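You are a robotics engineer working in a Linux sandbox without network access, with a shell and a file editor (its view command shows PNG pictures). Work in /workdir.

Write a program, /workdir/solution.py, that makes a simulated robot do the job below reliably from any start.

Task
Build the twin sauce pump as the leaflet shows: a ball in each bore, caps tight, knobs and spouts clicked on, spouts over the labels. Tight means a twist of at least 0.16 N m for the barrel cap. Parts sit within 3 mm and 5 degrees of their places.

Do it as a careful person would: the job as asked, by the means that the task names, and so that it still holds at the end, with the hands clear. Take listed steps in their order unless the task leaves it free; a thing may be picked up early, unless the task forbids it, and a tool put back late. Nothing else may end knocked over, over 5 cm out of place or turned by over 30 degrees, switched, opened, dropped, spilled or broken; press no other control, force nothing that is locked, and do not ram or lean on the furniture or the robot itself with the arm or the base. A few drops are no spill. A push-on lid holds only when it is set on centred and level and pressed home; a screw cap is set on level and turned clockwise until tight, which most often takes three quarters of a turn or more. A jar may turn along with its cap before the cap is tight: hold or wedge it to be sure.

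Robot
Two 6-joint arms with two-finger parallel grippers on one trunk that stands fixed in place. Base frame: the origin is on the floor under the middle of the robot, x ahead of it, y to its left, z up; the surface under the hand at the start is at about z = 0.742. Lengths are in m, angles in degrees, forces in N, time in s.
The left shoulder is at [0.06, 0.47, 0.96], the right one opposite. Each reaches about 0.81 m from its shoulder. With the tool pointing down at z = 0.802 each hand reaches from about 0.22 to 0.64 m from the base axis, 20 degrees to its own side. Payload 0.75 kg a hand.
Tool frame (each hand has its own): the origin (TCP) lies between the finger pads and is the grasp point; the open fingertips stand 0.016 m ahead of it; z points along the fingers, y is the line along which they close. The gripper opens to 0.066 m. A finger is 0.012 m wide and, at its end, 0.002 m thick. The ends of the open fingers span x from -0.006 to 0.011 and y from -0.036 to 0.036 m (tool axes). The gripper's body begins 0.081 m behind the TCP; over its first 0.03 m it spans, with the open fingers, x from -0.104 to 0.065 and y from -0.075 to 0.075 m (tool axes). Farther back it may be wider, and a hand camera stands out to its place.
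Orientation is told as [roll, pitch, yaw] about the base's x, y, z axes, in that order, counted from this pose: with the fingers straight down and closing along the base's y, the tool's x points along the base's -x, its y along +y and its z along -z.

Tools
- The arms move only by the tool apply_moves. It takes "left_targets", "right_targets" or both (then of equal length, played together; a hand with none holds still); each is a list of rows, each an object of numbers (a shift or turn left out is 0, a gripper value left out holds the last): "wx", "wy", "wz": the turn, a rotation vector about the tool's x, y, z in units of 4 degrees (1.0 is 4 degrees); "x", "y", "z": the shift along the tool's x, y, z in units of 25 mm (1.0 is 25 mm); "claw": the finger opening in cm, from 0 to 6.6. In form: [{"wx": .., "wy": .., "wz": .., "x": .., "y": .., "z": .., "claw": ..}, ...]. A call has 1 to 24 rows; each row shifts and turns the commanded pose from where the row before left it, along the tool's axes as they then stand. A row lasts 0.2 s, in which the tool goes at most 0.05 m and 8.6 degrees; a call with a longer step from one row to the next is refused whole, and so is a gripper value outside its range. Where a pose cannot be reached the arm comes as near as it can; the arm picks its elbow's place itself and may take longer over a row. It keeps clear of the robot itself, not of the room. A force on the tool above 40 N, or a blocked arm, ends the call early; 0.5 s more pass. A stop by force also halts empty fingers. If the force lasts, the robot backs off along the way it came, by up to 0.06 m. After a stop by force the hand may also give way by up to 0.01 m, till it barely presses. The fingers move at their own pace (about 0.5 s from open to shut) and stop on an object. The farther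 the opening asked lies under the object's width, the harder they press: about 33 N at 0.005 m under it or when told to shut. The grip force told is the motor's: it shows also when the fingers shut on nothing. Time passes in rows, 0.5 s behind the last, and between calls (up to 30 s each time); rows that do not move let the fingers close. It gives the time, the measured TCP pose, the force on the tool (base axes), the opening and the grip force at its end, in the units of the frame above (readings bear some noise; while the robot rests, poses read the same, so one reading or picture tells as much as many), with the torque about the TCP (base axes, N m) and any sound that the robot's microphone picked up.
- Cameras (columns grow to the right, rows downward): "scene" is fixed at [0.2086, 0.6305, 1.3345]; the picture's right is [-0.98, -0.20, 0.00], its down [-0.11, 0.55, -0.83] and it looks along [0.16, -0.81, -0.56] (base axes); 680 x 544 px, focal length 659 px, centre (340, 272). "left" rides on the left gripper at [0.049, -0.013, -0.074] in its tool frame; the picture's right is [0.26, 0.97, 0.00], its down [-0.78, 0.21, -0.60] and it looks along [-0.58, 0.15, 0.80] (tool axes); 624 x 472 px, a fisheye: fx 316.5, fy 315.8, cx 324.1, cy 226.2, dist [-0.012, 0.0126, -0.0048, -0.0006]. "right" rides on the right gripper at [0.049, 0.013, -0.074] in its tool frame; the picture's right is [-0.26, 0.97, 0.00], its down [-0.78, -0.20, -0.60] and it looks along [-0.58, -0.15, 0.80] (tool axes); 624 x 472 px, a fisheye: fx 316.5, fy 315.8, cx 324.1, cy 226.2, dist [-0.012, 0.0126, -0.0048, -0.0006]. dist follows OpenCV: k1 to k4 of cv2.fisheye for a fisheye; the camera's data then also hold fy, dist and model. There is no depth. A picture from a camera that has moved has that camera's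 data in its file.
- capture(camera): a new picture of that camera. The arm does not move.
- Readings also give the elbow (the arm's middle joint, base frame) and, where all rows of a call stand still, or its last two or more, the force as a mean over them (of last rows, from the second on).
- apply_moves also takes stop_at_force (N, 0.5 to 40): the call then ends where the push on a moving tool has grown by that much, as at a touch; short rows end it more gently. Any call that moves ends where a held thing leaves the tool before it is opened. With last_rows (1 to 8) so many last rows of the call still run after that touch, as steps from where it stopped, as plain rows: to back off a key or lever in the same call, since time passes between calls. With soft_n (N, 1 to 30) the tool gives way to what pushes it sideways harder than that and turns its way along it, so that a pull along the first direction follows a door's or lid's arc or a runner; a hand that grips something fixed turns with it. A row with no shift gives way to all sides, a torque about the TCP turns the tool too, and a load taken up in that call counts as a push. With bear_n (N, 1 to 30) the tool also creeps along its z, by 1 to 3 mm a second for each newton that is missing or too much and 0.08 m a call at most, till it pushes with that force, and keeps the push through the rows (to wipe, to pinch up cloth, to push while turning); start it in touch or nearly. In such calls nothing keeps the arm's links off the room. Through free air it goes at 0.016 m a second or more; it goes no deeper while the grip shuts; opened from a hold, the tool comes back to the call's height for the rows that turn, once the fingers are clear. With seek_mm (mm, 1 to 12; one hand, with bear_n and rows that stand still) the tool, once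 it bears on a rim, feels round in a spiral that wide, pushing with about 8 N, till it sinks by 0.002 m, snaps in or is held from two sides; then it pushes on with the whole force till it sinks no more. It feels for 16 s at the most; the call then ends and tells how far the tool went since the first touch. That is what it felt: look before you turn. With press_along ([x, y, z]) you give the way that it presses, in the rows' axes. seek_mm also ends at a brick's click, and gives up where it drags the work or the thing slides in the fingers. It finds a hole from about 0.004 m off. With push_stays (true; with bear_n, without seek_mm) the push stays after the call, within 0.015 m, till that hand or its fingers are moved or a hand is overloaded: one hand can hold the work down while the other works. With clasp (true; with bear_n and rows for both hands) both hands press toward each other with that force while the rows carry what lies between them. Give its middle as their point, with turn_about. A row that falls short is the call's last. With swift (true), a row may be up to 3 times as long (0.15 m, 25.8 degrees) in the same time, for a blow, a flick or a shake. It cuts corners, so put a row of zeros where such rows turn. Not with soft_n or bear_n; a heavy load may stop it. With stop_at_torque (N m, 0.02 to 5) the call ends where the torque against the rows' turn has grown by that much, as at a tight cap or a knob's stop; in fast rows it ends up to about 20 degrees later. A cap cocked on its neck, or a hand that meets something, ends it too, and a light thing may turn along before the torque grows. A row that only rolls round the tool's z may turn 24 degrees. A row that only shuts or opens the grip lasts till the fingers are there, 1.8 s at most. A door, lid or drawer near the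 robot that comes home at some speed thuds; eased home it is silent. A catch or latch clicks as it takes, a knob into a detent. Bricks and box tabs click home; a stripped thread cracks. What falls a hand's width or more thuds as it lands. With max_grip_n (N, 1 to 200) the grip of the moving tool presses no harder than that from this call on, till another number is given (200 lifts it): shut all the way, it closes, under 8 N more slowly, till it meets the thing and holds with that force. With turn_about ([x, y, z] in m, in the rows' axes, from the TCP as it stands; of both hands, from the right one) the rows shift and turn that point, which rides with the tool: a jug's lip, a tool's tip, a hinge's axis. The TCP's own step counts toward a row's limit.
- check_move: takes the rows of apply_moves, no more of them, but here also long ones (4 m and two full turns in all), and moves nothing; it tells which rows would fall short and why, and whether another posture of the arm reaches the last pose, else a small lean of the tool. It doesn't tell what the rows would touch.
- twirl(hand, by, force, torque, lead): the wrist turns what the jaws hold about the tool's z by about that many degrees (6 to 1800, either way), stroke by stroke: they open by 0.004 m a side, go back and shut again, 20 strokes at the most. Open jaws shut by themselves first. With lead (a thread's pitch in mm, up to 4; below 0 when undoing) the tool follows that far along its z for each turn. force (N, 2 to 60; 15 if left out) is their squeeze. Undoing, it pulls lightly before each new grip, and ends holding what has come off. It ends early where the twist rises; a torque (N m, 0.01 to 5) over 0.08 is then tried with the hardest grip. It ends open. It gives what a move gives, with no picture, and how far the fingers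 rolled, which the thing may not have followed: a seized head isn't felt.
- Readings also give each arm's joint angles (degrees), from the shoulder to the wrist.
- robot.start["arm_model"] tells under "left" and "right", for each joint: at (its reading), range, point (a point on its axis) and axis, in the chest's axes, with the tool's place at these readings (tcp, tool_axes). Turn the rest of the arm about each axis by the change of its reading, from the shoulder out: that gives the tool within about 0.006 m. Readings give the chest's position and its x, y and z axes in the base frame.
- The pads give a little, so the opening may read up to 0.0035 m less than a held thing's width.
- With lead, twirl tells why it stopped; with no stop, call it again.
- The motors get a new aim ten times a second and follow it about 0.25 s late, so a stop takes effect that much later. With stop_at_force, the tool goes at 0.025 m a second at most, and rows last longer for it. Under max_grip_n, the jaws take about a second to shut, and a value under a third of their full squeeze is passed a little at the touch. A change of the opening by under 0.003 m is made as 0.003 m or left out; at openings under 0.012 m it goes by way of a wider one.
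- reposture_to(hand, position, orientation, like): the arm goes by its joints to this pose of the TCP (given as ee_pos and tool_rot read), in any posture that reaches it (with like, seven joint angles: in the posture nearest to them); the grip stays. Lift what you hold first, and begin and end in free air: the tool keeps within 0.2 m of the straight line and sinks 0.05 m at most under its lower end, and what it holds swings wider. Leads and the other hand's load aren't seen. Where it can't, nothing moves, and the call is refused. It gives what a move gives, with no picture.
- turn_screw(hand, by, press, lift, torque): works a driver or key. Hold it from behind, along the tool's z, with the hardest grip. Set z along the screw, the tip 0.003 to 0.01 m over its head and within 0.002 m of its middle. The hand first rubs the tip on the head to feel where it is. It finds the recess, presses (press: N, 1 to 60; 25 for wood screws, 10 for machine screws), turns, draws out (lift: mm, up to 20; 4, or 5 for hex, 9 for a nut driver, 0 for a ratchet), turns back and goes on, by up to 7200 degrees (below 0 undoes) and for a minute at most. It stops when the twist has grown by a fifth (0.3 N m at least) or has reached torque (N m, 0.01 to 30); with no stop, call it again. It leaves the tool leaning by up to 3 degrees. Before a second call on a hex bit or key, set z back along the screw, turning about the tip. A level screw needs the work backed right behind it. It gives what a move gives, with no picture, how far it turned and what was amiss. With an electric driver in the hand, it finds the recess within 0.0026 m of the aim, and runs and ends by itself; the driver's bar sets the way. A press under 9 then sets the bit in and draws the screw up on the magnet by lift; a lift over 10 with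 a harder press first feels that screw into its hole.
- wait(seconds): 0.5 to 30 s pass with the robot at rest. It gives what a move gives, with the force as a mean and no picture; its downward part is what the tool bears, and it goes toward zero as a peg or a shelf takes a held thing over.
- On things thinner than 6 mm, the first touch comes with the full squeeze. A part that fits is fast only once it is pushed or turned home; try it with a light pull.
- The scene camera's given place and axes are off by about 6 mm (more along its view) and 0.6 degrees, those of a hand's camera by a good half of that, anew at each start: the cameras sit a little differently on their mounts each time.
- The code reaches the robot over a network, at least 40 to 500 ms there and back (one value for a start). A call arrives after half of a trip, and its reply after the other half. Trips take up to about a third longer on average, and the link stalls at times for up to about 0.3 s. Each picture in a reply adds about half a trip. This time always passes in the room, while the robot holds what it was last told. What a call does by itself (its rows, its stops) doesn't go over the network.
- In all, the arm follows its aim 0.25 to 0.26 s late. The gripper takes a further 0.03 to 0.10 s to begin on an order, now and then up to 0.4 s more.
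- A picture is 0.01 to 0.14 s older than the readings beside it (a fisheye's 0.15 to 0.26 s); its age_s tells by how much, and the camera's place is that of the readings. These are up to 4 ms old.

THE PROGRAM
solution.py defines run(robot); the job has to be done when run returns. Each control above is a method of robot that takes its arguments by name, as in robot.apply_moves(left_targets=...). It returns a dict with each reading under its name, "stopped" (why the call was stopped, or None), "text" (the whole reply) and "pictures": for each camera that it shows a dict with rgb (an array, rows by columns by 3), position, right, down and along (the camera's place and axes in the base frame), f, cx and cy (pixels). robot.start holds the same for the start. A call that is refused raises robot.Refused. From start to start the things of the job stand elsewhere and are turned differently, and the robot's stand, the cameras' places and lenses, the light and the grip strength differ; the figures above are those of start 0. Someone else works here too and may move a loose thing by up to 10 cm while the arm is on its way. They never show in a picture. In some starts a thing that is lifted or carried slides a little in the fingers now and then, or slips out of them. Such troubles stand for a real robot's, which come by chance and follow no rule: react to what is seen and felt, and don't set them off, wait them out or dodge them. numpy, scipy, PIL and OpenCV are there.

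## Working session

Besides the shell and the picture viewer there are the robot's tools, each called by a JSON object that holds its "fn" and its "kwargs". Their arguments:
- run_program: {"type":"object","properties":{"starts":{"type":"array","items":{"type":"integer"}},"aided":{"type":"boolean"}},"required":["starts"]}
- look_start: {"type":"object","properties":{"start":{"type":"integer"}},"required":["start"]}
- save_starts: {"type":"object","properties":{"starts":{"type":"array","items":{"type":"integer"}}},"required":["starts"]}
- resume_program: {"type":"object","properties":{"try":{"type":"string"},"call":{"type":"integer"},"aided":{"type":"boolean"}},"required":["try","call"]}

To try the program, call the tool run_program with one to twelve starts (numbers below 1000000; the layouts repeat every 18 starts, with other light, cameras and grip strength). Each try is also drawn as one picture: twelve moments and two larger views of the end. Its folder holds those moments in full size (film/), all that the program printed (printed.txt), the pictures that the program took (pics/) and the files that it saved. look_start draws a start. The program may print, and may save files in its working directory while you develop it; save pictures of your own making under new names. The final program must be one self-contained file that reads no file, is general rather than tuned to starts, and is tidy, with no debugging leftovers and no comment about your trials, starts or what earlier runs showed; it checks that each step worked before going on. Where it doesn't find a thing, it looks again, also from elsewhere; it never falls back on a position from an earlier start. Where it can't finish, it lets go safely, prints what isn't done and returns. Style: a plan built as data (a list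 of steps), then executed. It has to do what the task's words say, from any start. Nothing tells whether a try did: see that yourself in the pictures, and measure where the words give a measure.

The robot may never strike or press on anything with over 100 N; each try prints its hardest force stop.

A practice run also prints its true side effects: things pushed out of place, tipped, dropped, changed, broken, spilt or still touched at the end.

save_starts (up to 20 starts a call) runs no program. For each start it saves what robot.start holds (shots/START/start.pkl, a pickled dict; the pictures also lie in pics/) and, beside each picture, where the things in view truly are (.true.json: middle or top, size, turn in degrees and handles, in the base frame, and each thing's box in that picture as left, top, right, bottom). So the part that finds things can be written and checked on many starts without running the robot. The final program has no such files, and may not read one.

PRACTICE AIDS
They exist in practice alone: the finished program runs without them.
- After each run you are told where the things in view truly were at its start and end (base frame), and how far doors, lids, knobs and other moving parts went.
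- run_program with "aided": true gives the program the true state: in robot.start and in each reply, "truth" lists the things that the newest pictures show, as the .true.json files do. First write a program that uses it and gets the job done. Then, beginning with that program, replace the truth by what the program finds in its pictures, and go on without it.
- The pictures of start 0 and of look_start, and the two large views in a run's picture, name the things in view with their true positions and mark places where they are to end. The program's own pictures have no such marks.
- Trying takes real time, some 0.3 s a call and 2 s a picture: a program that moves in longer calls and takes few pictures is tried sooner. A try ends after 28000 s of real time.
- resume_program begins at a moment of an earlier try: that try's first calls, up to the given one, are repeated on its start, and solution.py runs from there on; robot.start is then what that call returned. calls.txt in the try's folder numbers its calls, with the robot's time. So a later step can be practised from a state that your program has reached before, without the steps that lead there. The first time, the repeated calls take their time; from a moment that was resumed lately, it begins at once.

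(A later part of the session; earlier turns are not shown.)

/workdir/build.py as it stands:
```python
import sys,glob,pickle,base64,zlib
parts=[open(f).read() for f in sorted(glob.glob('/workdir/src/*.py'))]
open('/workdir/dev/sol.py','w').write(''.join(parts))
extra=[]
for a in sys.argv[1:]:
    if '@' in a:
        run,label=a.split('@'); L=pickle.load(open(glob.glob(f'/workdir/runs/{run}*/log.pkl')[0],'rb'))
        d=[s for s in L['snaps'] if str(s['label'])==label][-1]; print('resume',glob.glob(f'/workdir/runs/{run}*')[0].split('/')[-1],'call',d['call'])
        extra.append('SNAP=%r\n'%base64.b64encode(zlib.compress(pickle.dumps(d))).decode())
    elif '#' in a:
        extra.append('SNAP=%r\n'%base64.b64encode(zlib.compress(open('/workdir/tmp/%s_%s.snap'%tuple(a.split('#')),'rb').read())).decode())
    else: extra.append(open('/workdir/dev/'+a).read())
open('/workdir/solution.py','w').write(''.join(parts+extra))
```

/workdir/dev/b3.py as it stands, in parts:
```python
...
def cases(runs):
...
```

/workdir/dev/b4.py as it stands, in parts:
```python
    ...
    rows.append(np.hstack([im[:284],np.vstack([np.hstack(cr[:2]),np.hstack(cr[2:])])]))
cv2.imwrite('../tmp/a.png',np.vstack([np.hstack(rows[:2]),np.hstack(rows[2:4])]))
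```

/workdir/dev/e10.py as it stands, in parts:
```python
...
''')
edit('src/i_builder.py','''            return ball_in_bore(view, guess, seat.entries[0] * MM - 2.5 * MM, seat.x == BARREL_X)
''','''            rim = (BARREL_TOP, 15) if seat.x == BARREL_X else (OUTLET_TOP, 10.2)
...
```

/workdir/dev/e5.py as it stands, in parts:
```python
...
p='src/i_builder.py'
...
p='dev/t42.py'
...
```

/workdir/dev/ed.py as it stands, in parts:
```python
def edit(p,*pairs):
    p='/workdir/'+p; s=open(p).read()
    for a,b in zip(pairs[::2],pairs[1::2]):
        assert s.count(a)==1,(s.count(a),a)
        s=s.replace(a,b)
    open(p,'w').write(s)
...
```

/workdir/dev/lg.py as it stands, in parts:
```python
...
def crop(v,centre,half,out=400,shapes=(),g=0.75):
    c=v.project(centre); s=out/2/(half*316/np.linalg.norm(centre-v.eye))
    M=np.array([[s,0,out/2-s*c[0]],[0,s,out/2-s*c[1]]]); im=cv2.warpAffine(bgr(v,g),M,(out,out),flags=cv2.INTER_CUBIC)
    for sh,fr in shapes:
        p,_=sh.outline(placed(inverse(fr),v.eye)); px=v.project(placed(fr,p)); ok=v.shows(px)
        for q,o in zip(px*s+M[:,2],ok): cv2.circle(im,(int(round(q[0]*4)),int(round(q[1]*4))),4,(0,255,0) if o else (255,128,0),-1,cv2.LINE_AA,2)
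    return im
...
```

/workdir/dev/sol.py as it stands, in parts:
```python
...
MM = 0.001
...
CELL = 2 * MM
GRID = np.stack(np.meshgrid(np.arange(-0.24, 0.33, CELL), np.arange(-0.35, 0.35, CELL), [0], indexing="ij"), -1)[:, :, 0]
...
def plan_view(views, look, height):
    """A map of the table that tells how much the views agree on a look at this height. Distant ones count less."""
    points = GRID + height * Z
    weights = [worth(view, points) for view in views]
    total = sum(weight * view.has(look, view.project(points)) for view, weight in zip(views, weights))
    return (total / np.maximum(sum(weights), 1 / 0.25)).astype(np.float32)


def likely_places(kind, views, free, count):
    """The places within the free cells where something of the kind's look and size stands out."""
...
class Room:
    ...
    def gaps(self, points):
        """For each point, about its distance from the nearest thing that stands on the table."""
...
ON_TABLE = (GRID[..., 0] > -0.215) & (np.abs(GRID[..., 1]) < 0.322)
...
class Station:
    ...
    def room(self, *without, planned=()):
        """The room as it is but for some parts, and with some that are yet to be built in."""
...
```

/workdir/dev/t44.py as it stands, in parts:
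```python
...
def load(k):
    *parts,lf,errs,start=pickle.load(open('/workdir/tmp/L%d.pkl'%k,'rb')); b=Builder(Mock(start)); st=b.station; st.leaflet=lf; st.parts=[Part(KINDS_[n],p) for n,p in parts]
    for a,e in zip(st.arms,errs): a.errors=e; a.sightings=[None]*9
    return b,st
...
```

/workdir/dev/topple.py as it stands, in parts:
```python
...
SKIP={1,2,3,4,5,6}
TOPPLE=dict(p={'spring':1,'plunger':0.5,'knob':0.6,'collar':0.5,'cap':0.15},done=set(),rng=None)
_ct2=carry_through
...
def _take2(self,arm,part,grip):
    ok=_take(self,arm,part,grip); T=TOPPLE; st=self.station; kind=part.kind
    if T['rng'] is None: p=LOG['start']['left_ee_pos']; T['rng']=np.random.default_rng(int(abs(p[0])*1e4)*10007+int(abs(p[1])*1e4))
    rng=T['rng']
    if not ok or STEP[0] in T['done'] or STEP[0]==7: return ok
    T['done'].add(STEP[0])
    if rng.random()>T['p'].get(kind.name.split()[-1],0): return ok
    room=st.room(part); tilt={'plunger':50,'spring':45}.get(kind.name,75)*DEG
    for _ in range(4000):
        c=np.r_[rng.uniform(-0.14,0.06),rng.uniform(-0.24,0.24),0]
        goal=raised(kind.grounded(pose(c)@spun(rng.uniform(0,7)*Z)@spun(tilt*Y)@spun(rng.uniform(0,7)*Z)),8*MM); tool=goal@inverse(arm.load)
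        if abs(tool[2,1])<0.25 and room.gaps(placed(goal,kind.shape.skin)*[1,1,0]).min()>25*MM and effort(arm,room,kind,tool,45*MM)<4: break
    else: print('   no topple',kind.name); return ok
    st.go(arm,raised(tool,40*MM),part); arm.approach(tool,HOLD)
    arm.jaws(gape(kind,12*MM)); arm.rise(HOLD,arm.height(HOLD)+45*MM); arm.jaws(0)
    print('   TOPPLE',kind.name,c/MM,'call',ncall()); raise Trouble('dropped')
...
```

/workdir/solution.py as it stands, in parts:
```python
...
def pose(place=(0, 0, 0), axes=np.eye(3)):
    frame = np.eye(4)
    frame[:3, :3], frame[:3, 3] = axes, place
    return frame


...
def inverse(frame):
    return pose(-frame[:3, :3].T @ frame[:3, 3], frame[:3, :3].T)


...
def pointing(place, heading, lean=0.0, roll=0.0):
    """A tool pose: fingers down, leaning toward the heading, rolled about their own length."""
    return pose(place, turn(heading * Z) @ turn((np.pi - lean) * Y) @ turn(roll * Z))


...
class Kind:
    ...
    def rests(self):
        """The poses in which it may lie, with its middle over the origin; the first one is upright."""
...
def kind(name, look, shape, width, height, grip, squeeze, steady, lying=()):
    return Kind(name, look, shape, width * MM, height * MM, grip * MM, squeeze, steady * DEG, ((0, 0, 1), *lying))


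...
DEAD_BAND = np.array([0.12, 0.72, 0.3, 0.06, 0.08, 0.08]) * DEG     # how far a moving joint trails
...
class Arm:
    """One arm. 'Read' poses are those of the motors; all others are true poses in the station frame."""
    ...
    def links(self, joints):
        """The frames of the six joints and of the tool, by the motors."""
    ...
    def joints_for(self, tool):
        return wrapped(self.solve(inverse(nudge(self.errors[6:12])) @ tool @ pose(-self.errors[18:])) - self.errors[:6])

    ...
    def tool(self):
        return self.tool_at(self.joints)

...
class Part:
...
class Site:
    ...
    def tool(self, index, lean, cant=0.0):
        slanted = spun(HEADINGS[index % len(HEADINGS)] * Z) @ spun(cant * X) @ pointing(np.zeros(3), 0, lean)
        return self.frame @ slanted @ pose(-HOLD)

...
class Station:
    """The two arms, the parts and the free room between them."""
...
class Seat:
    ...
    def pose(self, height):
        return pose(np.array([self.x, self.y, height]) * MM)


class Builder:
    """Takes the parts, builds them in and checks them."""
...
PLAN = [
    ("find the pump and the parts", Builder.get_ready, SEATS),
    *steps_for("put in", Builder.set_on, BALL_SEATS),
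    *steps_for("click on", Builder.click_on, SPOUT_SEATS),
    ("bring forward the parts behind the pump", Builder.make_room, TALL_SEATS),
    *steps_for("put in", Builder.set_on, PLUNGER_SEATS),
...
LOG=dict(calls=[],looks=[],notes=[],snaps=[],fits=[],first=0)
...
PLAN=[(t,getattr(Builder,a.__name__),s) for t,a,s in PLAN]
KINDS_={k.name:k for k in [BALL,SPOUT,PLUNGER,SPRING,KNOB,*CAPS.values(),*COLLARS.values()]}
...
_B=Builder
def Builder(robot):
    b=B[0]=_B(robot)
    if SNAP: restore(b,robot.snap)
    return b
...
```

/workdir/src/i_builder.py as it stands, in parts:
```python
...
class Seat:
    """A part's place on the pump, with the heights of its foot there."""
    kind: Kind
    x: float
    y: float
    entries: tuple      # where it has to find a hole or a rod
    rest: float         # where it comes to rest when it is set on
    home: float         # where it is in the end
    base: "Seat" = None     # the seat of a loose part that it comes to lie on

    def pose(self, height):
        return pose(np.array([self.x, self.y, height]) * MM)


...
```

```bash
cd /workdir/dev && cat > t43.py <<'EOF'
# dry run of the hooked build on the kinematic mock
import sys,pickle,types
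import numpy as np
src=open('/workdir/solution.py').read(); G={'__name__':'m'}; exec(compile(src,'solution.py','exec'),G); globals().update({k:v for k,v in G.items() if not k.startswith('__')})
class Mock:
    class Refused(Exception): pass
    def __init__(s,start): s.start=start; s.shots=0
def send(self,path,opening=None,rest=2,**o):
    for q in path: self.joints=np.clip(self.joints,q-DEAD_BAND,q+DEAD_BAND); self.aim=self.links(q)[-1]
    if opening is not None: self.opening=opening
    LOG['calls'].append(('m',{},{'stack':(0,*STACK)}))
Arm.send=send; Arm.look=lambda s:1; Arm.bear=lambda s,p,f: setattr(s,'snapped',True)
Station.sight=lambda s,p,v: True; Station.track_pump=lambda s,v:True; _B.sits=lambda s,*a:True; _B.holds=lambda s,a,p:a.opening>1e-3
def shut(self,arm,part): arm.opening=part.kind.width; arm.load=inverse(arm.tool)@part.pose
_B.shut=shut; _B.measure=lambda *a:None
def search(s,kinds,views,tumbled=False,besides=()):
    k=kinds[0]; return [(0.8,Part(k,pose(s.working.tool[:3,3]*[0,1,0]+[-0.13,0,0])@k.rests[np.random.randint(1,24)],True))]
Station.search=search
_bo=Station.bears_out; Station.bears_out=lambda s,p,sure=False: p.tumbled and _bo(s,p,sure)
def stroke(self,arm,axis,span):
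    arm.torque=0.5; return _s(self,arm,axis,span)
_s=_B.stroke; _B.stroke=stroke
k=int(sys.argv[1])
*parts,lf,errs,start=pickle.load(open('/workdir/tmp/L%d.pkl'%k,'rb')); r=Mock(start); LOG['start']=start; b=Builder(r); st=b.station; st.leaflet=lf; st.parts=[Part(KINDS_[n],p) for n,p in parts]; np.random.seed(k)
for a,e in zip(st.arms,errs): a.errors=e; a.sightings=[None]*9; a.joints=a.wish=a.joints_for(pointing(a.base*[1,1,0]+[0.21,-a.side*0.05,0.28],0))
print(all(G['carry_through'](b,s) for s in PLAN[1:]))
EOF
(timeout 500 python3 t43.py 5 > ../tmp/t43a.txt 2>&1 &); timeout 500 python3 t43.py 2 2>&1 | cut -c1-140 | tail -30; sleep 15; echo; tail -30 ../tmp/t43a.txt | cut -c1-140
```

```text
Traceback (most recent call last):
  File "/workdir/dev/t43.py", line 4, in <module>
    src=open('/workdir/solution.py').read(); G={'__name__':'m'}; exec(compile(src,'solution.py','exec'),G); globals().update({k:v for k,v in
                                                                 ~~~~^^^^^^^^^^^^^^^^^^^^^^^^^^^^^^^^^^^^^
  File "solution.py", line 1535, in <module>
    @dataclass(frozen=True)
     ~~~~~~~~~^^^^^^^^^^^^^
AttributeError: 'NoneType' object has no attribute '__dict__'. Did you mean: '__dir__'?

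Traceback (most recent call last):
  File "/workdir/dev/t43.py", line 4, in <module>
    src=open('/workdir/solution.py').read(); G={'__name__':'m'}; exec(compile(src,'solution.py','exec'),G); globals().update({k:v for k,v in
                                                                 ~~~~^^^^^^^^^^^^^^^^^^^^^^^^^^^^^^^^^^^^^
  File "solution.py", line 1535, in <module>
    @dataclass(frozen=True)
     ~~~~~~~~~^^^^^^^^^^^^^
AttributeError: 'NoneType' object has no attribute '__dict__'. Did you mean: '__dir__'?
```

```bash
cd /workdir/dev && python3 - <<'EOF'
from ed import *
edit('src/i_builder.py','''    base: "Seat" = None     # the seat''','''    base: object = None     # the seat''')
EOF
cd .. && python3 build.py hook.py topple.py && cd dev && (timeout 550 python3 t43.py 5 > ../tmp/t43a.txt 2>&1 &); cd /workdir/dev; timeout 550 python3 t43.py 2 2>&1 | cut -c1-140 | tail -22; sleep 15; echo; tail -22 ../tmp/t43a.txt | cut -c1-140
```

```text
   TOPPLE spring [-130.7  217.2    0. ] call 183
Trouble with 'put on the spring at x = 25, y = 50 mm': dropped
   at step 12 call 183 shot 0 ('set_on', 'insert', 'fetch', 'carry_out', 'jaws')
   put_down spring tilt 90>90 [-166.   16.] call 204
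   put_down spring tilt 90>8 [-148.   -2.] call 226
   TOPPLE spring [  20.7 -207.3    0. ] call 287
Trouble with 'put on the spring at x = 25, y = -50 mm': dropped
   at step 13 call 287 shot 0 ('set_on', 'insert', 'fetch', 'carry_out', 'jaws')
   put_down spring tilt 90>8 [-88. -93.] call 308
   TOPPLE red collar [-37.1 212.1   0. ] call 368
Trouble with 'put on the red collar at x = 25, y = 50 mm': dropped
   at step 14 call 368 shot 0 ('set_on', 'insert', 'fetch', 'carry_out', 'jaws')
   put_down red collar tilt 90>30 [-102.  165.] call 389
   no topple knob
   no topple knob
True

   put_down red collar tilt 0>0 [-105.  -45.] call 11
   TOPPLE spring [-121.3  134.     0. ] call 205
Trouble with 'put on the spring at x = 25, y = 50 mm': dropped
   at step 12 call 205 shot 0 ('set_on', 'insert', 'fetch', 'carry_out', 'jaws')
   put_down spring tilt 90>8 [-147.  208.] call 226
   TOPPLE spring [  51.2 -237.4    0. ] call 286
Trouble with 'put on the spring at x = 25, y = -50 mm': dropped
   at step 13 call 286 shot 0 ('set_on', 'insert', 'fetch', 'carry_out', 'jaws')
   put_down spring tilt 90>90 [-135. -172.] call 307
   put_down spring tilt 90>8 [-147.  208.] call 329
   TOPPLE yellow collar [ -86.2 -220.9    0. ] call 413
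Trouble with 'put on the yellow collar at x = 25, y = -50 mm': dropped
   at step 15 call 413 shot 0 ('set_on', 'insert', 'fetch', 'carry_out', 'jaws')
   put_down yellow collar tilt 90>30 [-107.  -48.] call 434
   no topple knob
True
```

```bash
cd /workdir && sed -i "s/{'plunger':50,'spring':45}/{'plunger':40,'spring':45,'knob':50}/; s/'plunger':0.5/'plunger':0.6/" dev/topple.py && python3 build.py hook.py topple.py
```

```text
(no output)
```

{"fn": "run_program", "kwargs": {"starts": [113,200,205,207,210,214,216], "aided": true}}

```text
start 113: the program ran to its end; ended at 1952 s after 1272 calls; force stops 0; side effects: none; picture: runs/044_start113/film.png
truly, at the start (base frame, m): valve ball middle [0.668, 0.284, 0.749], turned 135.0 degrees; valve ball middle [0.342, 0.221, 0.749], turned 5.0 degrees; plunger middle [0.62, 0.305, 0.815], turned 90.0 degrees; return spring middle [0.413, 0.178, 0.76], turned -53.0 degrees; portion collar middle [0.61, 0.063, 0.748], turned 45.0 degrees; valve ball middle [0.533, 0.223, 0.749], turned 157.0 degrees; valve ball middle [0.328, -0.046, 0.749], turned -49.0 degrees; plunger middle [0.62, -0.185, 0.815], turned 90.0 degrees; return spring middle [0.368, -0.251, 0.759], turned 170.0 degrees; portion collar middle [0.469, -0.164, 0.748], turned -108.0 degrees; barrel cap middle [0.647, 0.142, 0.75], turned -178.0 degrees; plunger knob middle [0.4, -0.047, 0.754], turned -22.0 degrees; spout middle [0.317, 0.088, 0.753], turned 175.0 degrees; barrel cap middle [0.338, -0.101, 0.75], turned -2.0 degrees; plunger knob middle [0.385, 0.081, 0.754], turned 174.0 degrees; spout middle [0.486, 0.287, 0.754], turned -1.0 degrees
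truly, at the end (base frame, m): valve ball middle [0.668, 0.284, 0.749], turned 135.0 degrees; valve ball middle [0.342, 0.221, 0.749], turned 5.0 degrees; return spring middle [0.516, 0.107, 0.851], turned 57.0 degrees; portion collar middle [0.516, 0.106, 0.875], turned 34.0 degrees; valve ball middle [0.533, 0.223, 0.749], turned 157.0 degrees; valve ball middle [0.328, -0.046, 0.749], turned -49.0 degrees; plunger middle [0.516, 0.106, 0.833], turned 133.0 degrees; return spring middle [0.513, 0.007, 0.851], turned 97.0 degrees; portion collar middle [0.513, 0.007, 0.875], turned -4.0 degrees; barrel cap middle [0.516, 0.106, 0.825], turned 165.0 degrees; plunger knob middle [0.514, 0.006, 0.897], turned -1.0 degrees; spout middle [0.317, 0.088, 0.753], turned 175.0 degrees; barrel cap middle [0.513, 0.006, 0.825], turned 12.0 degrees; plunger knob middle [0.516, 0.106, 0.897], turned -174.0 degrees; spout middle [0.486, 0.287, 0.754], turned -1.0 degrees; juice beaker middle [0.385, -0.388, 0.778], turned 90.0 degrees
   put_down red collar tilt 0>0 [-105.  -45.] call 81
   TOPPLE plunger [  40.9 -167.3    0. ] call 118
Trouble with 'put in the plunger at x = 25, y = 50 mm': dropped
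   at step 8 call 118 shot 33 ('set_on', 'insert', 'fetch', 'carry_out', 'jaws')
Trouble in backing off: a plunger is not to be found
   put_down plunger tilt 0>0 [-150.  -15.] call 183
Trouble with 'put in the plunger at x = 25, y = -50 mm': a plunger is not to be found
   at step 9 call 269 shot 76 ('set_on', 'insert', 'fetch', 'seek', 'bears_out', 'peer')
Trouble with 'put in the plunger at x = 25, y = -50 mm': a plunger is not to be found
   at step 9 call 310 shot 94 ('set_on', 'insert', 'fetch', 'seek', 'bears_out', 'peer')
   put_down plunger tilt 97>6 [-146.  -23.] call 347
   TOPPLE spring [-112.8  179.9    0. ] call 855
Trouble with 'put on the spring at x = 25, y = 50 mm': dropped
   at step 12 call 855 shot 136 ('set_on', 'insert', 'fetch', 'carry_out', 'jaws')
   put_down spring tilt 90>8 [-58. 257.] call 885
   TOPPLE spring [ -75.2 -178.6    0. ] call 959
Trouble with 'put on the spring at x = 25, y = -50 mm': dropped
   at step 13 call 959 shot 150 ('set_on', 'insert', 'fetch', 'carry_out', 'jaws')
   put_down spring tilt 90>8 [-137. -148.] call 989
   TOPPLE knob [-118.4    8.3    0. ] call 1160
Trouble with 'click on the knob at x = 25, y = -50 mm': dropped
   at step 17 call 1160 shot 175 ('click_on', 'insert', 'fetch', 'carry_out', 'jaws')
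   put_down knob tilt 55>54 [-126.  -95.] call 1190
   put_down knob tilt 58>0 [-120. -105.] call 1220
The pump is built.
calls 1272 pics 190 t 1952 cpu 145 real 2122

start 200: the program ran to its end; ended at 1913 s after 1202 calls; force stops 0; side effects: none; picture: runs/044_start200/film.png
truly, at the start (base frame, m): valve ball middle [0.383, 0.358, 0.749], turned -102.0 degrees; valve ball middle [0.321, 0.172, 0.749], turned -111.0 degrees; plunger middle [0.52, 0.305, 0.815], turned 90.0 degrees; return spring middle [0.531, 0.004, 0.76], turned -128.0 degrees; portion collar middle [0.338, -0.078, 0.748], turned 122.0 degrees; valve ball middle [0.356, -0.069, 0.749], turned 75.0 degrees; valve ball middle [0.281, -0.184, 0.749], turned 179.0 degrees; plunger middle [0.52, -0.185, 0.815], turned 90.0 degrees; return spring middle [0.503, 0.061, 0.76], turned -19.0 degrees; portion collar middle [0.449, -0.07, 0.748], turned 79.0 degrees; barrel cap middle [0.605, 0.315, 0.75], turned 7.0 degrees; plunger knob middle [0.308, 0.099, 0.754], turned -172.0 degrees; spout middle [0.248, 0.176, 0.754], turned 90.0 degrees; barrel cap middle [0.312, 0.267, 0.75], turned 138.0 degrees; plunger knob middle [0.285, 0.024, 0.754], turned 154.0 degrees; spout middle [0.252, -0.053, 0.754], turned 36.0 degrees
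truly, at the end (base frame, m): valve ball middle [0.383, 0.358, 0.749], turned -102.0 degrees; valve ball middle [0.321, 0.172, 0.749], turned -111.0 degrees; return spring middle [0.417, 0.018, 0.851], turned 141.0 degrees; portion collar middle [0.419, 0.117, 0.875], turned 75.0 degrees; valve ball middle [0.356, -0.069, 0.749], turned 75.0 degrees; valve ball middle [0.281, -0.184, 0.749], turned 179.0 degrees; plunger middle [0.418, 0.016, 0.833], turned 177.0 degrees; return spring middle [0.42, 0.116, 0.851], turned 172.0 degrees; portion collar middle [0.417, 0.017, 0.875], turned 92.0 degrees; barrel cap middle [0.418, 0.116, 0.825], turned 52.0 degrees; plunger knob middle [0.418, 0.117, 0.897], turned 173.0 degrees; spout middle [0.248, 0.176, 0.754], turned 90.0 degrees; barrel cap middle [0.417, 0.016, 0.825], turned -27.0 degrees; plunger knob middle [0.418, 0.016, 0.897], turned 5.0 degrees; spout middle [0.252, -0.053, 0.754], turned 36.0 degrees; juice beaker middle [0.285, -0.388, 0.778], turned 90.0 degrees
   TOPPLE plunger [  14.8 -170.8    0. ] call 131
Trouble with 'put in the plunger at x = 25, y = -50 mm': dropped
   at step 9 call 131 shot 35 ('set_on', 'insert', 'fetch', 'carry_out', 'jaws')
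   put_down plunger tilt 98>96 [  67. -159.] call 165
   put_down plunger tilt 94>6 [-144.  219.] call 196
   no topple red cap
   TOPPLE spring [-23. 197.   0.] call 620
Trouble with 'put on the spring at x = 25, y = 50 mm': dropped
   at step 12 call 620 shot 73 ('set_on', 'insert', 'fetch', 'carry_out', 'jaws')
Trouble with 'put on the spring at x = 25, y = 50 mm': the left arm was stopped: stopped in row 6 (left hand): the held thing left the tool; the commanded pose is now the measured one
   at step 12 call 651 shot 80 ('set_on', 'insert', 'fetch', 'carry_out', 'take', 'rise')
   put_down spring tilt 90>90 [ 60. 277.] call 682
   put_down spring tilt 90>8 [-43. 238.] call 706
   TOPPLE spring [-99.8 223.8   0. ] call 778
Trouble with 'put on the spring at x = 25, y = -50 mm': dropped
   at step 13 call 778 shot 95 ('set_on', 'insert', 'fetch', 'carry_out', 'jaws')
   put_down spring tilt 90>8 [-42. 238.] call 807
   no topple yellow collar
   TOPPLE knob [  1.9 231.2   0. ] call 972
Trouble with 'click on the knob at x = 25, y = -50 mm': dropped
   at step 17 call 972 shot 121 ('click_on', 'insert', 'fetch', 'carry_out', 'jaws')
Trouble in backing off: a knob is not to be found
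Trouble with 'click on the knob at x = 25, y = -50 mm': a knob is not to be found
   at step 17 call 1121 shot 186 ('click_on', 'insert', 'fetch', 'carry_out', 'take', 'seek', 'bears_out', 'peer')
   put_down knob tilt 90>12 [ 48. 166.] call 1152
The pump is built.
calls 1202 pics 199 t 1913 cpu 155 real 2074

start 205: the program ran to its end; ended at 814 s after 468 calls; force stops 0; side effects: sauce plunger0 on the floor; picture: runs/044_start205/film.png
truly, at the start (base frame, m): valve ball middle [0.399, 0.032, 0.749], turned -77.0 degrees; valve ball middle [0.585, -0.029, 0.749], turned 1.0 degrees; plunger middle [0.57, 0.155, 0.815], turned 90.0 degrees; return spring middle [0.51, 0.049, 0.76], turned -25.0 degrees; portion collar middle [0.423, 0.19, 0.748], turned -5.0 degrees; valve ball middle [0.617, -0.075, 0.749], turned -162.0 degrees; valve ball middle [0.32, -0.301, 0.749], turned 137.0 degrees; plunger middle [0.57, -0.335, 0.815], turned 90.0 degrees; return spring middle [0.403, -0.231, 0.76], turned 117.0 degrees; portion collar middle [0.287, -0.111, 0.748], turned 96.0 degrees; barrel cap middle [0.332, 0.067, 0.75], turned -175.0 degrees; plunger knob middle [0.341, -0.163, 0.754], turned -124.0 degrees; spout middle [0.263, 0.026, 0.752], turned -6.0 degrees; barrel cap middle [0.685, -0.384, 0.75], turned -122.0 degrees; plunger knob middle [0.449, -0.298, 0.754], turned -140.0 degrees; spout middle [0.557, -0.144, 0.754], turned 104.0 degrees
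truly, at the end (base frame, m): valve ball middle [0.399, 0.032, 0.749], turned -77.0 degrees; valve ball middle [0.585, -0.029, 0.749], turned 1.0 degrees; return spring middle [0.51, 0.049, 0.76], turned -25.0 degrees; portion collar middle [0.423, 0.19, 0.748], turned -5.0 degrees; valve ball middle [0.617, -0.075, 0.749], turned -162.0 degrees; valve ball middle [0.32, -0.301, 0.749], turned 137.0 degrees; plunger middle [0.476, -0.04, 0.833], turned 121.0 degrees; return spring middle [0.403, -0.231, 0.76], turned 117.0 degrees; portion collar middle [0.287, -0.111, 0.748], turned 96.0 degrees; barrel cap middle [0.332, 0.067, 0.75], turned -175.0 degrees; plunger knob middle [0.341, -0.163, 0.754], turned -124.0 degrees; spout middle [0.263, 0.026, 0.752], turned -6.0 degrees; barrel cap middle [0.685, -0.384, 0.75], turned -122.0 degrees; plunger knob middle [0.449, -0.298, 0.754], turned -140.0 degrees; spout middle [0.557, -0.144, 0.754], turned 104.0 degrees; juice beaker middle [0.335, -0.458, 0.778], turned 90.0 degrees
   HEARD 91 thud, thud ['set_on', 'insert', 'fetch', 'carry_out', 'jaws']
   TOPPLE plunger [-86.8 224.8   0. ] call 93
Trouble with 'put in the plunger at x = 25, y = 50 mm': dropped
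   at step 8 call 93 shot 31 ('set_on', 'insert', 'fetch', 'carry_out', 'jaws')
Trouble with 'put in the plunger at x = 25, y = 50 mm': a plunger is not to be found
   at step 8 call 154 shot 56 ('set_on', 'insert', 'fetch', 'carry_out', 'take', 'seek', 'bears_out', 'peer')
Trouble with 'put in the plunger at x = 25, y = -50 mm': a plunger is not to be found
   at step 9 call 229 shot 76 ('set_on', 'insert', 'fetch', 'seek', 'bears_out', 'peer')
Trouble with 'put in the plunger at x = 25, y = -50 mm': a plunger is not to be found
   at step 9 call 270 shot 94 ('set_on', 'insert', 'fetch', 'seek', 'bears_out', 'peer')
Trouble with 'put in the plunger at x = 25, y = -50 mm': a plunger is not to be found
   at step 9 call 307 shot 110 ('set_on', 'insert', 'fetch', 'seek', 'bears_out', 'peer')
Trouble with 'put in the plunger at x = 25, y = -50 mm': a plunger is not to be found
   at step 9 call 346 shot 127 ('set_on', 'insert', 'fetch', 'seek', 'bears_out', 'peer')
Trouble with 'put in the plunger at x = 25, y = -50 mm': a plunger is not to be found
   at step 9 call 383 shot 143 ('set_on', 'insert', 'fetch', 'seek', 'bears_out', 'peer')
Trouble with 'put in the plunger at x = 25, y = -50 mm': a plunger is not to be found
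   at step 9 call 424 shot 161 ('set_on', 'insert', 'fetch', 'seek', 'bears_out', 'peer')
Trouble with 'put in the plunger at x = 25, y = -50 mm': a plunger is not to be found
   at step 9 call 461 shot 177 ('set_on', 'insert', 'fetch', 'seek', 'bears_out', 'peer')
Trouble with 'put in the plunger at x = 25, y = -50 mm': it is no use to look for the plunger again
   at step 9 call 464 shot 178 ('recover', 'review_pump', 'peer')
Not done: put in the plunger at x = 25, y = -50 mm; screw on the red cap at x = 25, y = 50 mm; screw on the yellow cap at x = 25, y = -50 mm; put on the spring at x = 25, y = 50 mm; put on the spring at x = 25, y = -50 mm; put on the red collar at x = 25, y = 50 mm; put on the yellow collar at x = 25, y = -50 mm; click on the knob at x = 25, y = 50 mm; click on the knob at x = 25, y = -50 mm
calls 468 pics 179 t 814 cpu 117 real 852

start 207: the program ran to its end; ended at 991 s after 513 calls; force stops 0; side effects: none; picture: runs/044_start207/film.png
truly, at the start (base frame, m): valve ball middle [0.268, 0.403, 0.749], turned -36.0 degrees; valve ball middle [0.407, 0.308, 0.749], turned 68.0 degrees; plunger middle [0.52, 0.355, 0.815], turned 90.0 degrees; return spring middle [0.44, 0.397, 0.76], turned -36.0 degrees; portion collar middle [0.361, 0.322, 0.748], turned -176.0 degrees; valve ball middle [0.235, 0.06, 0.749], turned -125.0 degrees; valve ball middle [0.27, 0.058, 0.749], turned 75.0 degrees; plunger middle [0.52, -0.135, 0.815], turned 90.0 degrees; return spring middle [0.555, 0.024, 0.76], turned -122.0 degrees; portion collar middle [0.264, 0.109, 0.748], turned -21.0 degrees; barrel cap middle [0.52, 0.162, 0.75], turned -118.0 degrees; plunger knob middle [0.386, -0.035, 0.754], turned -28.0 degrees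; spout middle [0.284, 0.334, 0.754], turned -105.0 degrees; barrel cap middle [0.29, 0.23, 0.75], turned -92.0 degrees; plunger knob middle [0.318, -0.115, 0.754], turned -68.0 degrees; spout middle [0.276, -0.017, 0.754], turned 89.0 degrees
truly, at the end (base frame, m): valve ball middle [0.268, 0.403, 0.749], turned -36.0 degrees; valve ball middle [0.407, 0.308, 0.749], turned 68.0 degrees; plunger middle [0.378, 0.267, 0.751], turned -64.0 degrees; return spring middle [0.44, 0.397, 0.76], turned -36.0 degrees; portion collar middle [0.361, 0.322, 0.748], turned -176.0 degrees; valve ball middle [0.235, 0.06, 0.749], turned -125.0 degrees; valve ball middle [0.27, 0.058, 0.749], turned 75.0 degrees; plunger middle [0.425, 0.16, 0.833], turned 127.0 degrees; return spring middle [0.555, 0.024, 0.76], turned -122.0 degrees; portion collar middle [0.264, 0.109, 0.748], turned -21.0 degrees; barrel cap middle [0.52, 0.162, 0.75], turned -118.0 degrees; plunger knob middle [0.386, -0.035, 0.754], turned -28.0 degrees; spout middle [0.284, 0.334, 0.754], turned -105.0 degrees; barrel cap middle [0.29, 0.23, 0.75], turned -92.0 degrees; plunger knob middle [0.318, -0.115, 0.754], turned -68.0 degrees; spout middle [0.276, -0.017, 0.754], turned 89.0 degrees
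   TOPPLE plunger [-27.  140.5   0. ] call 92
Trouble with 'put in the plunger at x = 25, y = 50 mm': dropped
   at step 8 call 92 shot 31 ('set_on', 'insert', 'fetch', 'carry_out', 'jaws')
Trouble in backing off: a plunger is not to be found
   put_down plunger tilt 0>0 [ -60. -120.] call 153
Trouble with 'put in the plunger at x = 25, y = 50 mm': the left arm was stopped: stopped in row 8 (left hand): the held thing left the tool; the commanded pose is now the measured one
   at step 8 call 183 shot 53 ('set_on', 'insert', 'fetch', 'carry_out', 'take', 'rise')
Trouble with 'put in the plunger at x = 25, y = -50 mm': a plunger is not to be found
   at step 9 call 262 shot 75 ('set_on', 'insert', 'fetch', 'seek', 'bears_out', 'peer')
Trouble with 'put in the plunger at x = 25, y = -50 mm': a plunger is not to be found
   at step 9 call 306 shot 94 ('set_on', 'insert', 'fetch', 'seek', 'bears_out', 'peer')
Trouble with 'put in the plunger at x = 25, y = -50 mm': a plunger is not to be found
   at step 9 call 345 shot 111 ('set_on', 'insert', 'fetch', 'seek', 'bears_out', 'peer')
Trouble with 'put in the plunger at x = 25, y = -50 mm': a plunger is not to be found
   at step 9 call 383 shot 127 ('set_on', 'insert', 'fetch', 'seek', 'peer')
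Trouble with 'put in the plunger at x = 25, y = -50 mm': a plunger is not to be found
   at step 9 call 421 shot 144 ('set_on', 'insert', 'fetch', 'seek', 'bears_out', 'peer')
Trouble with 'put in the plunger at x = 25, y = -50 mm': a plunger is not to be found
   at step 9 call 462 shot 162 ('set_on', 'insert', 'fetch', 'seek', 'bears_out', 'peer')
Trouble with 'put in the plunger at x = 25, y = -50 mm': a plunger is not to be found
   at step 9 call 505 shot 180 ('set_on', 'insert', 'fetch', 'seek', 'bears_out', 'peer')
Trouble with 'put in the plunger at x = 25, y = -50 mm': it is no use to look for the plunger again
   at step 9 call 509 shot 181 ('recover', 'review_pump', 'peer')
Not done: put in the plunger at x = 25, y = -50 mm; screw on the red cap at x = 25, y = 50 mm; screw on the yellow cap at x = 25, y = -50 mm; put on the spring at x = 25, y = 50 mm; put on the spring at x = 25, y = -50 mm; put on the red collar at x = 25, y = 50 mm; put on the yellow collar at x = 25, y = -50 mm; click on the knob at x = 25, y = 50 mm; click on the knob at x = 25, y = -50 mm
calls 513 pics 182 t 991 cpu 162 real 993

start 210: the program ran to its end; ended at 2394 s after 1334 calls; force stops 0; side effects: none; picture: runs/044_start210/film.png
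truly, at the start (base frame, m): valve ball middle [0.525, -0.014, 0.749], turned -156.0 degrees; valve ball middle [0.321, 0.15, 0.749], turned -17.0 degrees; plunger middle [0.57, 0.355, 0.815], turned 90.0 degrees; return spring middle [0.439, -0.018, 0.76], turned -93.0 degrees; portion collar middle [0.44, 0.29, 0.748], turned -160.0 degrees; valve ball middle [0.291, -0.017, 0.749], turned 19.0 degrees; valve ball middle [0.252, -0.001, 0.747], turned 138.0 degrees; plunger middle [0.57, -0.135, 0.815], turned 90.0 degrees; return spring middle [0.482, -0.141, 0.76], turned -27.0 degrees; portion collar middle [0.534, -0.191, 0.748], turned -62.0 degrees; barrel cap middle [0.305, 0.065, 0.75], turned 111.0 degrees; plunger knob middle [0.367, 0.343, 0.754], turned 176.0 degrees; spout middle [0.343, 0.278, 0.754], turned 118.0 degrees; barrel cap middle [0.338, -0.136, 0.75], turned 77.0 degrees; plunger knob middle [0.472, -0.194, 0.754], turned -154.0 degrees; spout middle [0.367, -0.045, 0.754], turned -64.0 degrees
truly, at the end (base frame, m): valve ball middle [0.525, -0.014, 0.749], turned -156.0 degrees; valve ball middle [0.321, 0.15, 0.749], turned -17.0 degrees; plunger middle [0.475, 0.16, 0.833], turned 74.0 degrees; return spring middle [0.475, 0.161, 0.851], turned 8.0 degrees; portion collar middle [0.475, 0.16, 0.875], turned -161.0 degrees; valve ball middle [0.291, -0.017, 0.749], turned 19.0 degrees; valve ball middle [0.252, -0.001, 0.747], turned 138.0 degrees; plunger middle [0.473, 0.061, 0.833], turned 105.0 degrees; return spring middle [0.472, 0.061, 0.851], turned -60.0 degrees; portion collar middle [0.473, 0.061, 0.875], turned 49.0 degrees; barrel cap middle [0.474, 0.161, 0.825], turned 139.0 degrees; plunger knob middle [0.475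, 0.16, 0.897], turned -155.0 degrees; spout middle [0.343, 0.278, 0.754], turned 118.0 degrees; barrel cap middle [0.472, 0.061, 0.825], turned -163.0 degrees; plunger knob middle [0.473, 0.061, 0.897], turned -35.0 degrees; spout middle [0.367, -0.045, 0.754], turned -64.0 degrees
   TOPPLE spring [ 55.8 217.5   0. ] call 541
Trouble with 'put on the spring at x = 25, y = 50 mm': dropped
   at step 12 call 541 shot 66 ('set_on', 'insert', 'fetch', 'carry_out', 'jaws')
   put_down spring tilt 90>8 [-136.  102.] call 572
   TOPPLE spring [ -17.1 -145.7    0. ] call 650
Trouble with 'put on the spring at x = 25, y = -50 mm': dropped
   at step 13 call 650 shot 80 ('set_on', 'insert', 'fetch', 'carry_out', 'jaws')
Trouble with 'put on the spring at x = 25, y = -50 mm': the right arm was stopped: stopped in row 8 (right hand): the held thing left the tool; the commanded pose is now the measured one
   at step 13 call 681 shot 87 ('set_on', 'insert', 'fetch', 'carry_out', 'take', 'rise')
   put_down spring tilt 90>8 [-108.   -2.] call 712
   no topple red collar
   TOPPLE knob [   7.7 -235.1    0. ] call 887
Trouble with 'click on the knob at x = 25, y = -50 mm': dropped
   at step 17 call 887 shot 112 ('click_on', 'insert', 'fetch', 'carry_out', 'jaws')
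Trouble in backing off: a knob is not to be found
Trouble with 'click on the knob at x = 25, y = -50 mm': a knob is not to be found
   at step 17 call 1024 shot 171 ('click_on', 'insert', 'fetch', 'carry_out', 'take', 'seek', 'bears_out', 'peer')
Trouble with 'click on the knob at x = 25, y = -50 mm': a knob is not to be found
   at step 17 call 1073 shot 192 ('click_on', 'insert', 'fetch', 'seek', 'bears_out', 'peer')
Trouble with 'click on the knob at x = 25, y = -50 mm': a knob is not to be found
   at step 17 call 1124 shot 214 ('click_on', 'insert', 'fetch', 'seek', 'bears_out', 'peer')
Trouble with 'click on the knob at x = 25, y = -50 mm': a knob is not to be found
   at step 17 call 1171 shot 234 ('click_on', 'insert', 'fetch', 'seek', 'bears_out', 'peer')
Trouble with 'click on the knob at x = 25, y = -50 mm': a knob is not to be found
   at step 17 call 1225 shot 256 ('click_on', 'insert', 'fetch', 'seek', 'bears_out', 'peer')
   put_down knob tilt 54>54 [-161. -207.] call 1258
   put_down knob tilt 54>0 [-105.  -15.] call 1286
The pump is built.
calls 1334 pics 270 t 2394 cpu 212 real 2382

start 214: the program ran to its end; ended at 828 s after 420 calls; force stops 0; side effects: none; picture: runs/044_start214/film.png
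truly, at the start (base frame, m): valve ball middle [0.312, 0.206, 0.749], turned 10.0 degrees; valve ball middle [0.516, -0.086, 0.749], turned -26.0 degrees; plunger middle [0.52, 0.255, 0.815], turned 90.0 degrees; return spring middle [0.31, 0.271, 0.76], turned 23.0 degrees; portion collar middle [0.261, 0.284, 0.748], turned 18.0 degrees; valve ball middle [0.452, -0.157, 0.749], turned 11.0 degrees; valve ball middle [0.499, 0.098, 0.749], turned -71.0 degrees; plunger middle [0.52, -0.235, 0.815], turned 90.0 degrees; return spring middle [0.255, -0.274, 0.76], turned -83.0 degrees; portion collar middle [0.378, -0.126, 0.748], turned -119.0 degrees; barrel cap middle [0.292, -0.026, 0.75], turned -109.0 degrees; plunger knob middle [0.307, 0.093, 0.754], turned 99.0 degrees; spout middle [0.231, 0.047, 0.753], turned 154.0 degrees; barrel cap middle [0.321, -0.191, 0.75], turned -16.0 degrees; plunger knob middle [0.412, -0.246, 0.754], turned 39.0 degrees; spout middle [0.248, -0.133, 0.754], turned -45.0 degrees
truly, at the end (base frame, m): valve ball middle [0.312, 0.206, 0.749], turned 10.0 degrees; valve ball middle [0.516, -0.086, 0.749], turned -26.0 degrees; plunger middle [0.425, 0.061, 0.833], turned 60.0 degrees; return spring middle [0.31, 0.271, 0.76], turned 23.0 degrees; portion collar middle [0.243, 0.194, 0.748], turned 16.0 degrees; valve ball middle [0.452, -0.157, 0.749], turned 11.0 degrees; valve ball middle [0.499, 0.098, 0.749], turned -71.0 degrees; plunger middle [0.37, 0.137, 0.751], turned 134.0 degrees; return spring middle [0.255, -0.274, 0.76], turned -83.0 degrees; portion collar middle [0.378, -0.126, 0.748], turned -119.0 degrees; barrel cap middle [0.292, -0.026, 0.75], turned -109.0 degrees; plunger knob middle [0.308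, 0.093, 0.754], turned 99.0 degrees; spout middle [0.231, 0.047, 0.753], turned 154.0 degrees; barrel cap middle [0.321, -0.191, 0.75], turned -16.0 degrees; plunger knob middle [0.412, -0.246, 0.754], turned 39.0 degrees; spout middle [0.248, -0.133, 0.754], turned -45.0 degrees
   TOPPLE plunger [ 29.4 180.3   0. ] call 130
Trouble with 'put in the plunger at x = 25, y = -50 mm': dropped
   at step 9 call 130 shot 35 ('set_on', 'insert', 'fetch', 'carry_out', 'jaws')
Trouble with 'put in the plunger at x = 25, y = -50 mm': the jaws miss the plunger
   at step 9 call 173 shot 49 ('set_on', 'insert', 'fetch', 'carry_out', 'take', 'grasp', 'shut', 'jaws')
Trouble with 'put in the plunger at x = 25, y = -50 mm': a plunger is not to be found
   at step 9 call 220 shot 68 ('set_on', 'insert', 'fetch', 'carry_out', 'take', 'seek', 'bears_out', 'peer')
Trouble with 'put in the plunger at x = 25, y = -50 mm': a plunger is not to be found
   at step 9 call 260 shot 85 ('set_on', 'insert', 'fetch', 'seek', 'bears_out', 'peer')
Trouble with 'put in the plunger at x = 25, y = -50 mm': a plunger is not to be found
   at step 9 call 299 shot 102 ('set_on', 'insert', 'fetch', 'seek', 'bears_out', 'peer')
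Trouble with 'put in the plunger at x = 25, y = -50 mm': a plunger is not to be found
   at step 9 call 338 shot 119 ('set_on', 'insert', 'fetch', 'seek', 'bears_out', 'peer')
Trouble with 'put in the plunger at x = 25, y = -50 mm': a plunger is not to be found
   at step 9 call 377 shot 136 ('set_on', 'insert', 'fetch', 'seek', 'bears_out', 'peer')
Trouble with 'put in the plunger at x = 25, y = -50 mm': a plunger is not to be found
   at step 9 call 416 shot 153 ('set_on', 'insert', 'fetch', 'seek', 'bears_out', 'peer')
Not done: put in the plunger at x = 25, y = -50 mm; screw on the red cap at x = 25, y = 50 mm; screw on the yellow cap at x = 25, y = -50 mm; put on the spring at x = 25, y = 50 mm; put on the spring at x = 25, y = -50 mm; put on the red collar at x = 25, y = 50 mm; put on the yellow collar at x = 25, y = -50 mm; click on the knob at x = 25, y = 50 mm; click on the knob at x = 25, y = -50 mm
calls 420 pics 154 t 828 cpu 151 real 863

start 216: the program ran to its end; ended at 817 s after 460 calls; force stops 0; side effects: none; picture: runs/044_start216/film.png
truly, at the start (base frame, m): valve ball middle [0.321, 0.178, 0.749], turned -19.0 degrees; valve ball middle [0.617, -0.178, 0.749], turned 89.0 degrees; plunger middle [0.57, 0.155, 0.815], turned 90.0 degrees; return spring middle [0.398, 0.113, 0.76], turned 58.0 degrees; portion collar middle [0.298, -0.031, 0.748], turned 19.0 degrees; valve ball middle [0.508, 0.088, 0.749], turned 154.0 degrees; valve ball middle [0.343, -0.026, 0.749], turned 22.0 degrees; plunger middle [0.57, -0.335, 0.815], turned 90.0 degrees; return spring middle [0.609, -0.267, 0.76], turned 130.0 degrees; portion collar middle [0.47, -0.239, 0.748], turned 120.0 degrees; barrel cap middle [0.561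, -0.053, 0.75], turned 80.0 degrees; plunger knob middle [0.338, -0.14, 0.754], turned -64.0 degrees; spout middle [0.339, 0.094, 0.754], turned -85.0 degrees; barrel cap middle [0.415, -0.348, 0.75], turned -5.0 degrees; plunger knob middle [0.348, -0.232, 0.754], turned 13.0 degrees; spout middle [0.293, -0.215, 0.754], turned 5.0 degrees
truly, at the end (base frame, m): valve ball middle [0.321, 0.178, 0.749], turned -19.0 degrees; valve ball middle [0.617, -0.178, 0.749], turned 89.0 degrees; plunger middle [0.475, -0.04, 0.833], turned 75.0 degrees; return spring middle [0.398, 0.113, 0.76], turned 58.0 degrees; portion collar middle [0.298, -0.031, 0.748], turned 19.0 degrees; valve ball middle [0.508, 0.088, 0.749], turned 154.0 degrees; valve ball middle [0.343, -0.026, 0.749], turned 22.0 degrees; plunger middle [0.372, -0.282, 0.751], turned 146.0 degrees; return spring middle [0.609, -0.267, 0.76], turned 130.0 degrees; barrel cap middle [0.561, -0.053, 0.75], turned 80.0 degrees; plunger knob middle [0.338, -0.14, 0.754], turned -64.0 degrees; spout middle [0.339, 0.094, 0.754], turned -85.0 degrees; barrel cap middle [0.415, -0.348, 0.75], turned -5.0 degrees; plunger knob middle [0.351, -0.18, 0.754], turned 9.0 degrees; spout middle [0.293, -0.215, 0.754], turned 5.0 degrees; juice beaker middle [0.335, -0.458, 0.778], turned 90.0 degrees
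   TOPPLE plunger [ -31.2 -126.8    0. ] call 135
Trouble with 'put in the plunger at x = 25, y = -50 mm': dropped
   at step 9 call 135 shot 35 ('set_on', 'insert', 'fetch', 'carry_out', 'jaws')
Trouble in backing off: a plunger is not to be found
Trouble with 'put in the plunger at x = 25, y = -50 mm': a plunger is not to be found
   at step 9 call 216 shot 71 ('set_on', 'insert', 'fetch', 'seek', 'bears_out', 'peer')
Trouble with 'put in the plunger at x = 25, y = -50 mm': a plunger is not to be found
   at step 9 call 255 shot 88 ('set_on', 'insert', 'fetch', 'seek', 'bears_out', 'peer')
Trouble with 'put in the plunger at x = 25, y = -50 mm': a plunger is not to be found
   at step 9 call 294 shot 105 ('set_on', 'insert', 'fetch', 'seek', 'bears_out', 'peer')
Trouble with 'put in the plunger at x = 25, y = -50 mm': a plunger is not to be found
   at step 9 call 335 shot 123 ('set_on', 'insert', 'fetch', 'seek', 'bears_out', 'peer')
Trouble with 'put in the plunger at x = 25, y = -50 mm': a plunger is not to be found
   at step 9 call 376 shot 141 ('set_on', 'insert', 'fetch', 'seek', 'bears_out', 'peer')
Trouble with 'put in the plunger at x = 25, y = -50 mm': a plunger is not to be found
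   at step 9 call 417 shot 159 ('set_on', 'insert', 'fetch', 'seek', 'bears_out', 'peer')
Trouble with 'put in the plunger at x = 25, y = -50 mm': a plunger is not to be found
   at step 9 call 456 shot 176 ('set_on', 'insert', 'fetch', 'seek', 'bears_out', 'peer')
Not done: put in the plunger at x = 25, y = -50 mm; screw on the red cap at x = 25, y = 50 mm; screw on the yellow cap at x = 25, y = -50 mm; put on the spring at x = 25, y = 50 mm; put on the spring at x = 25, y = -50 mm; put on the red collar at x = 25, y = 50 mm; put on the yellow collar at x = 25, y = -50 mm; click on the knob at x = 25, y = 50 mm; click on the knob at x = 25, y = -50 mm
calls 460 pics 177 t 817 cpu 137 real 856
```

```bash
cd /workdir/dev && cat > b8.py <<'EOF'
from b3 import *
word=sys.argv[1]; runs=sys.argv[2:]; rows=[]; seen=set()
for name,shot,st,kind,views,T,tumbled in cases(runs):
    T=[t for t in T if t[1]>30]
    if word not in kind.name or name in seen or not T: continue
    seen.add(name); views=views[:4]; room=st.room(); free=ON_TABLE&(np.array([room.gaps(r) for r in GRID])>4*MM)
    ev=plan_view(views,kind.look,12*MM); im=np.repeat((255*ev*(0.4+0.6*free))[::-1,::-1,None],3,2).astype(np.uint8).copy()
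    P=likely_places(kind,views,free,5)
    for i,p in enumerate(P): cv2.putText(im,str(i),(int((GRID[0,-1,1]-p[1])/CELL),int((GRID[-1,0,0]-p[0])/CELL)),0,0.45,(0,0,255),1)
    for p,_ in T: cv2.circle(im,(int((GRID[0,-1,1]-p[1]*MM)/CELL),int((GRID[-1,0,0]-p[0]*MM)/CELL)),4,(0,255,0),1)
    c=T[0][0]*MM; cr=[crop(v,c,0.08 if word=='plunger' else 0.04,142) for v in views]; cv2.putText(im,name,(0,12),0,0.4,(0,255,255),1)
    rows.append(np.hstack([im[:284],np.vstack([np.hstack(cr[:2]),np.hstack(cr[2:])])]))
rows+=[0*rows[0]]*(len(rows)%2)
cv2.imwrite('../tmp/a.png',np.vstack([np.hstack(rows[i:i+2]) for i in range(0,len(rows),2)]))
EOF
python3 b8.py plunger 044
```

```text
(no output)
```

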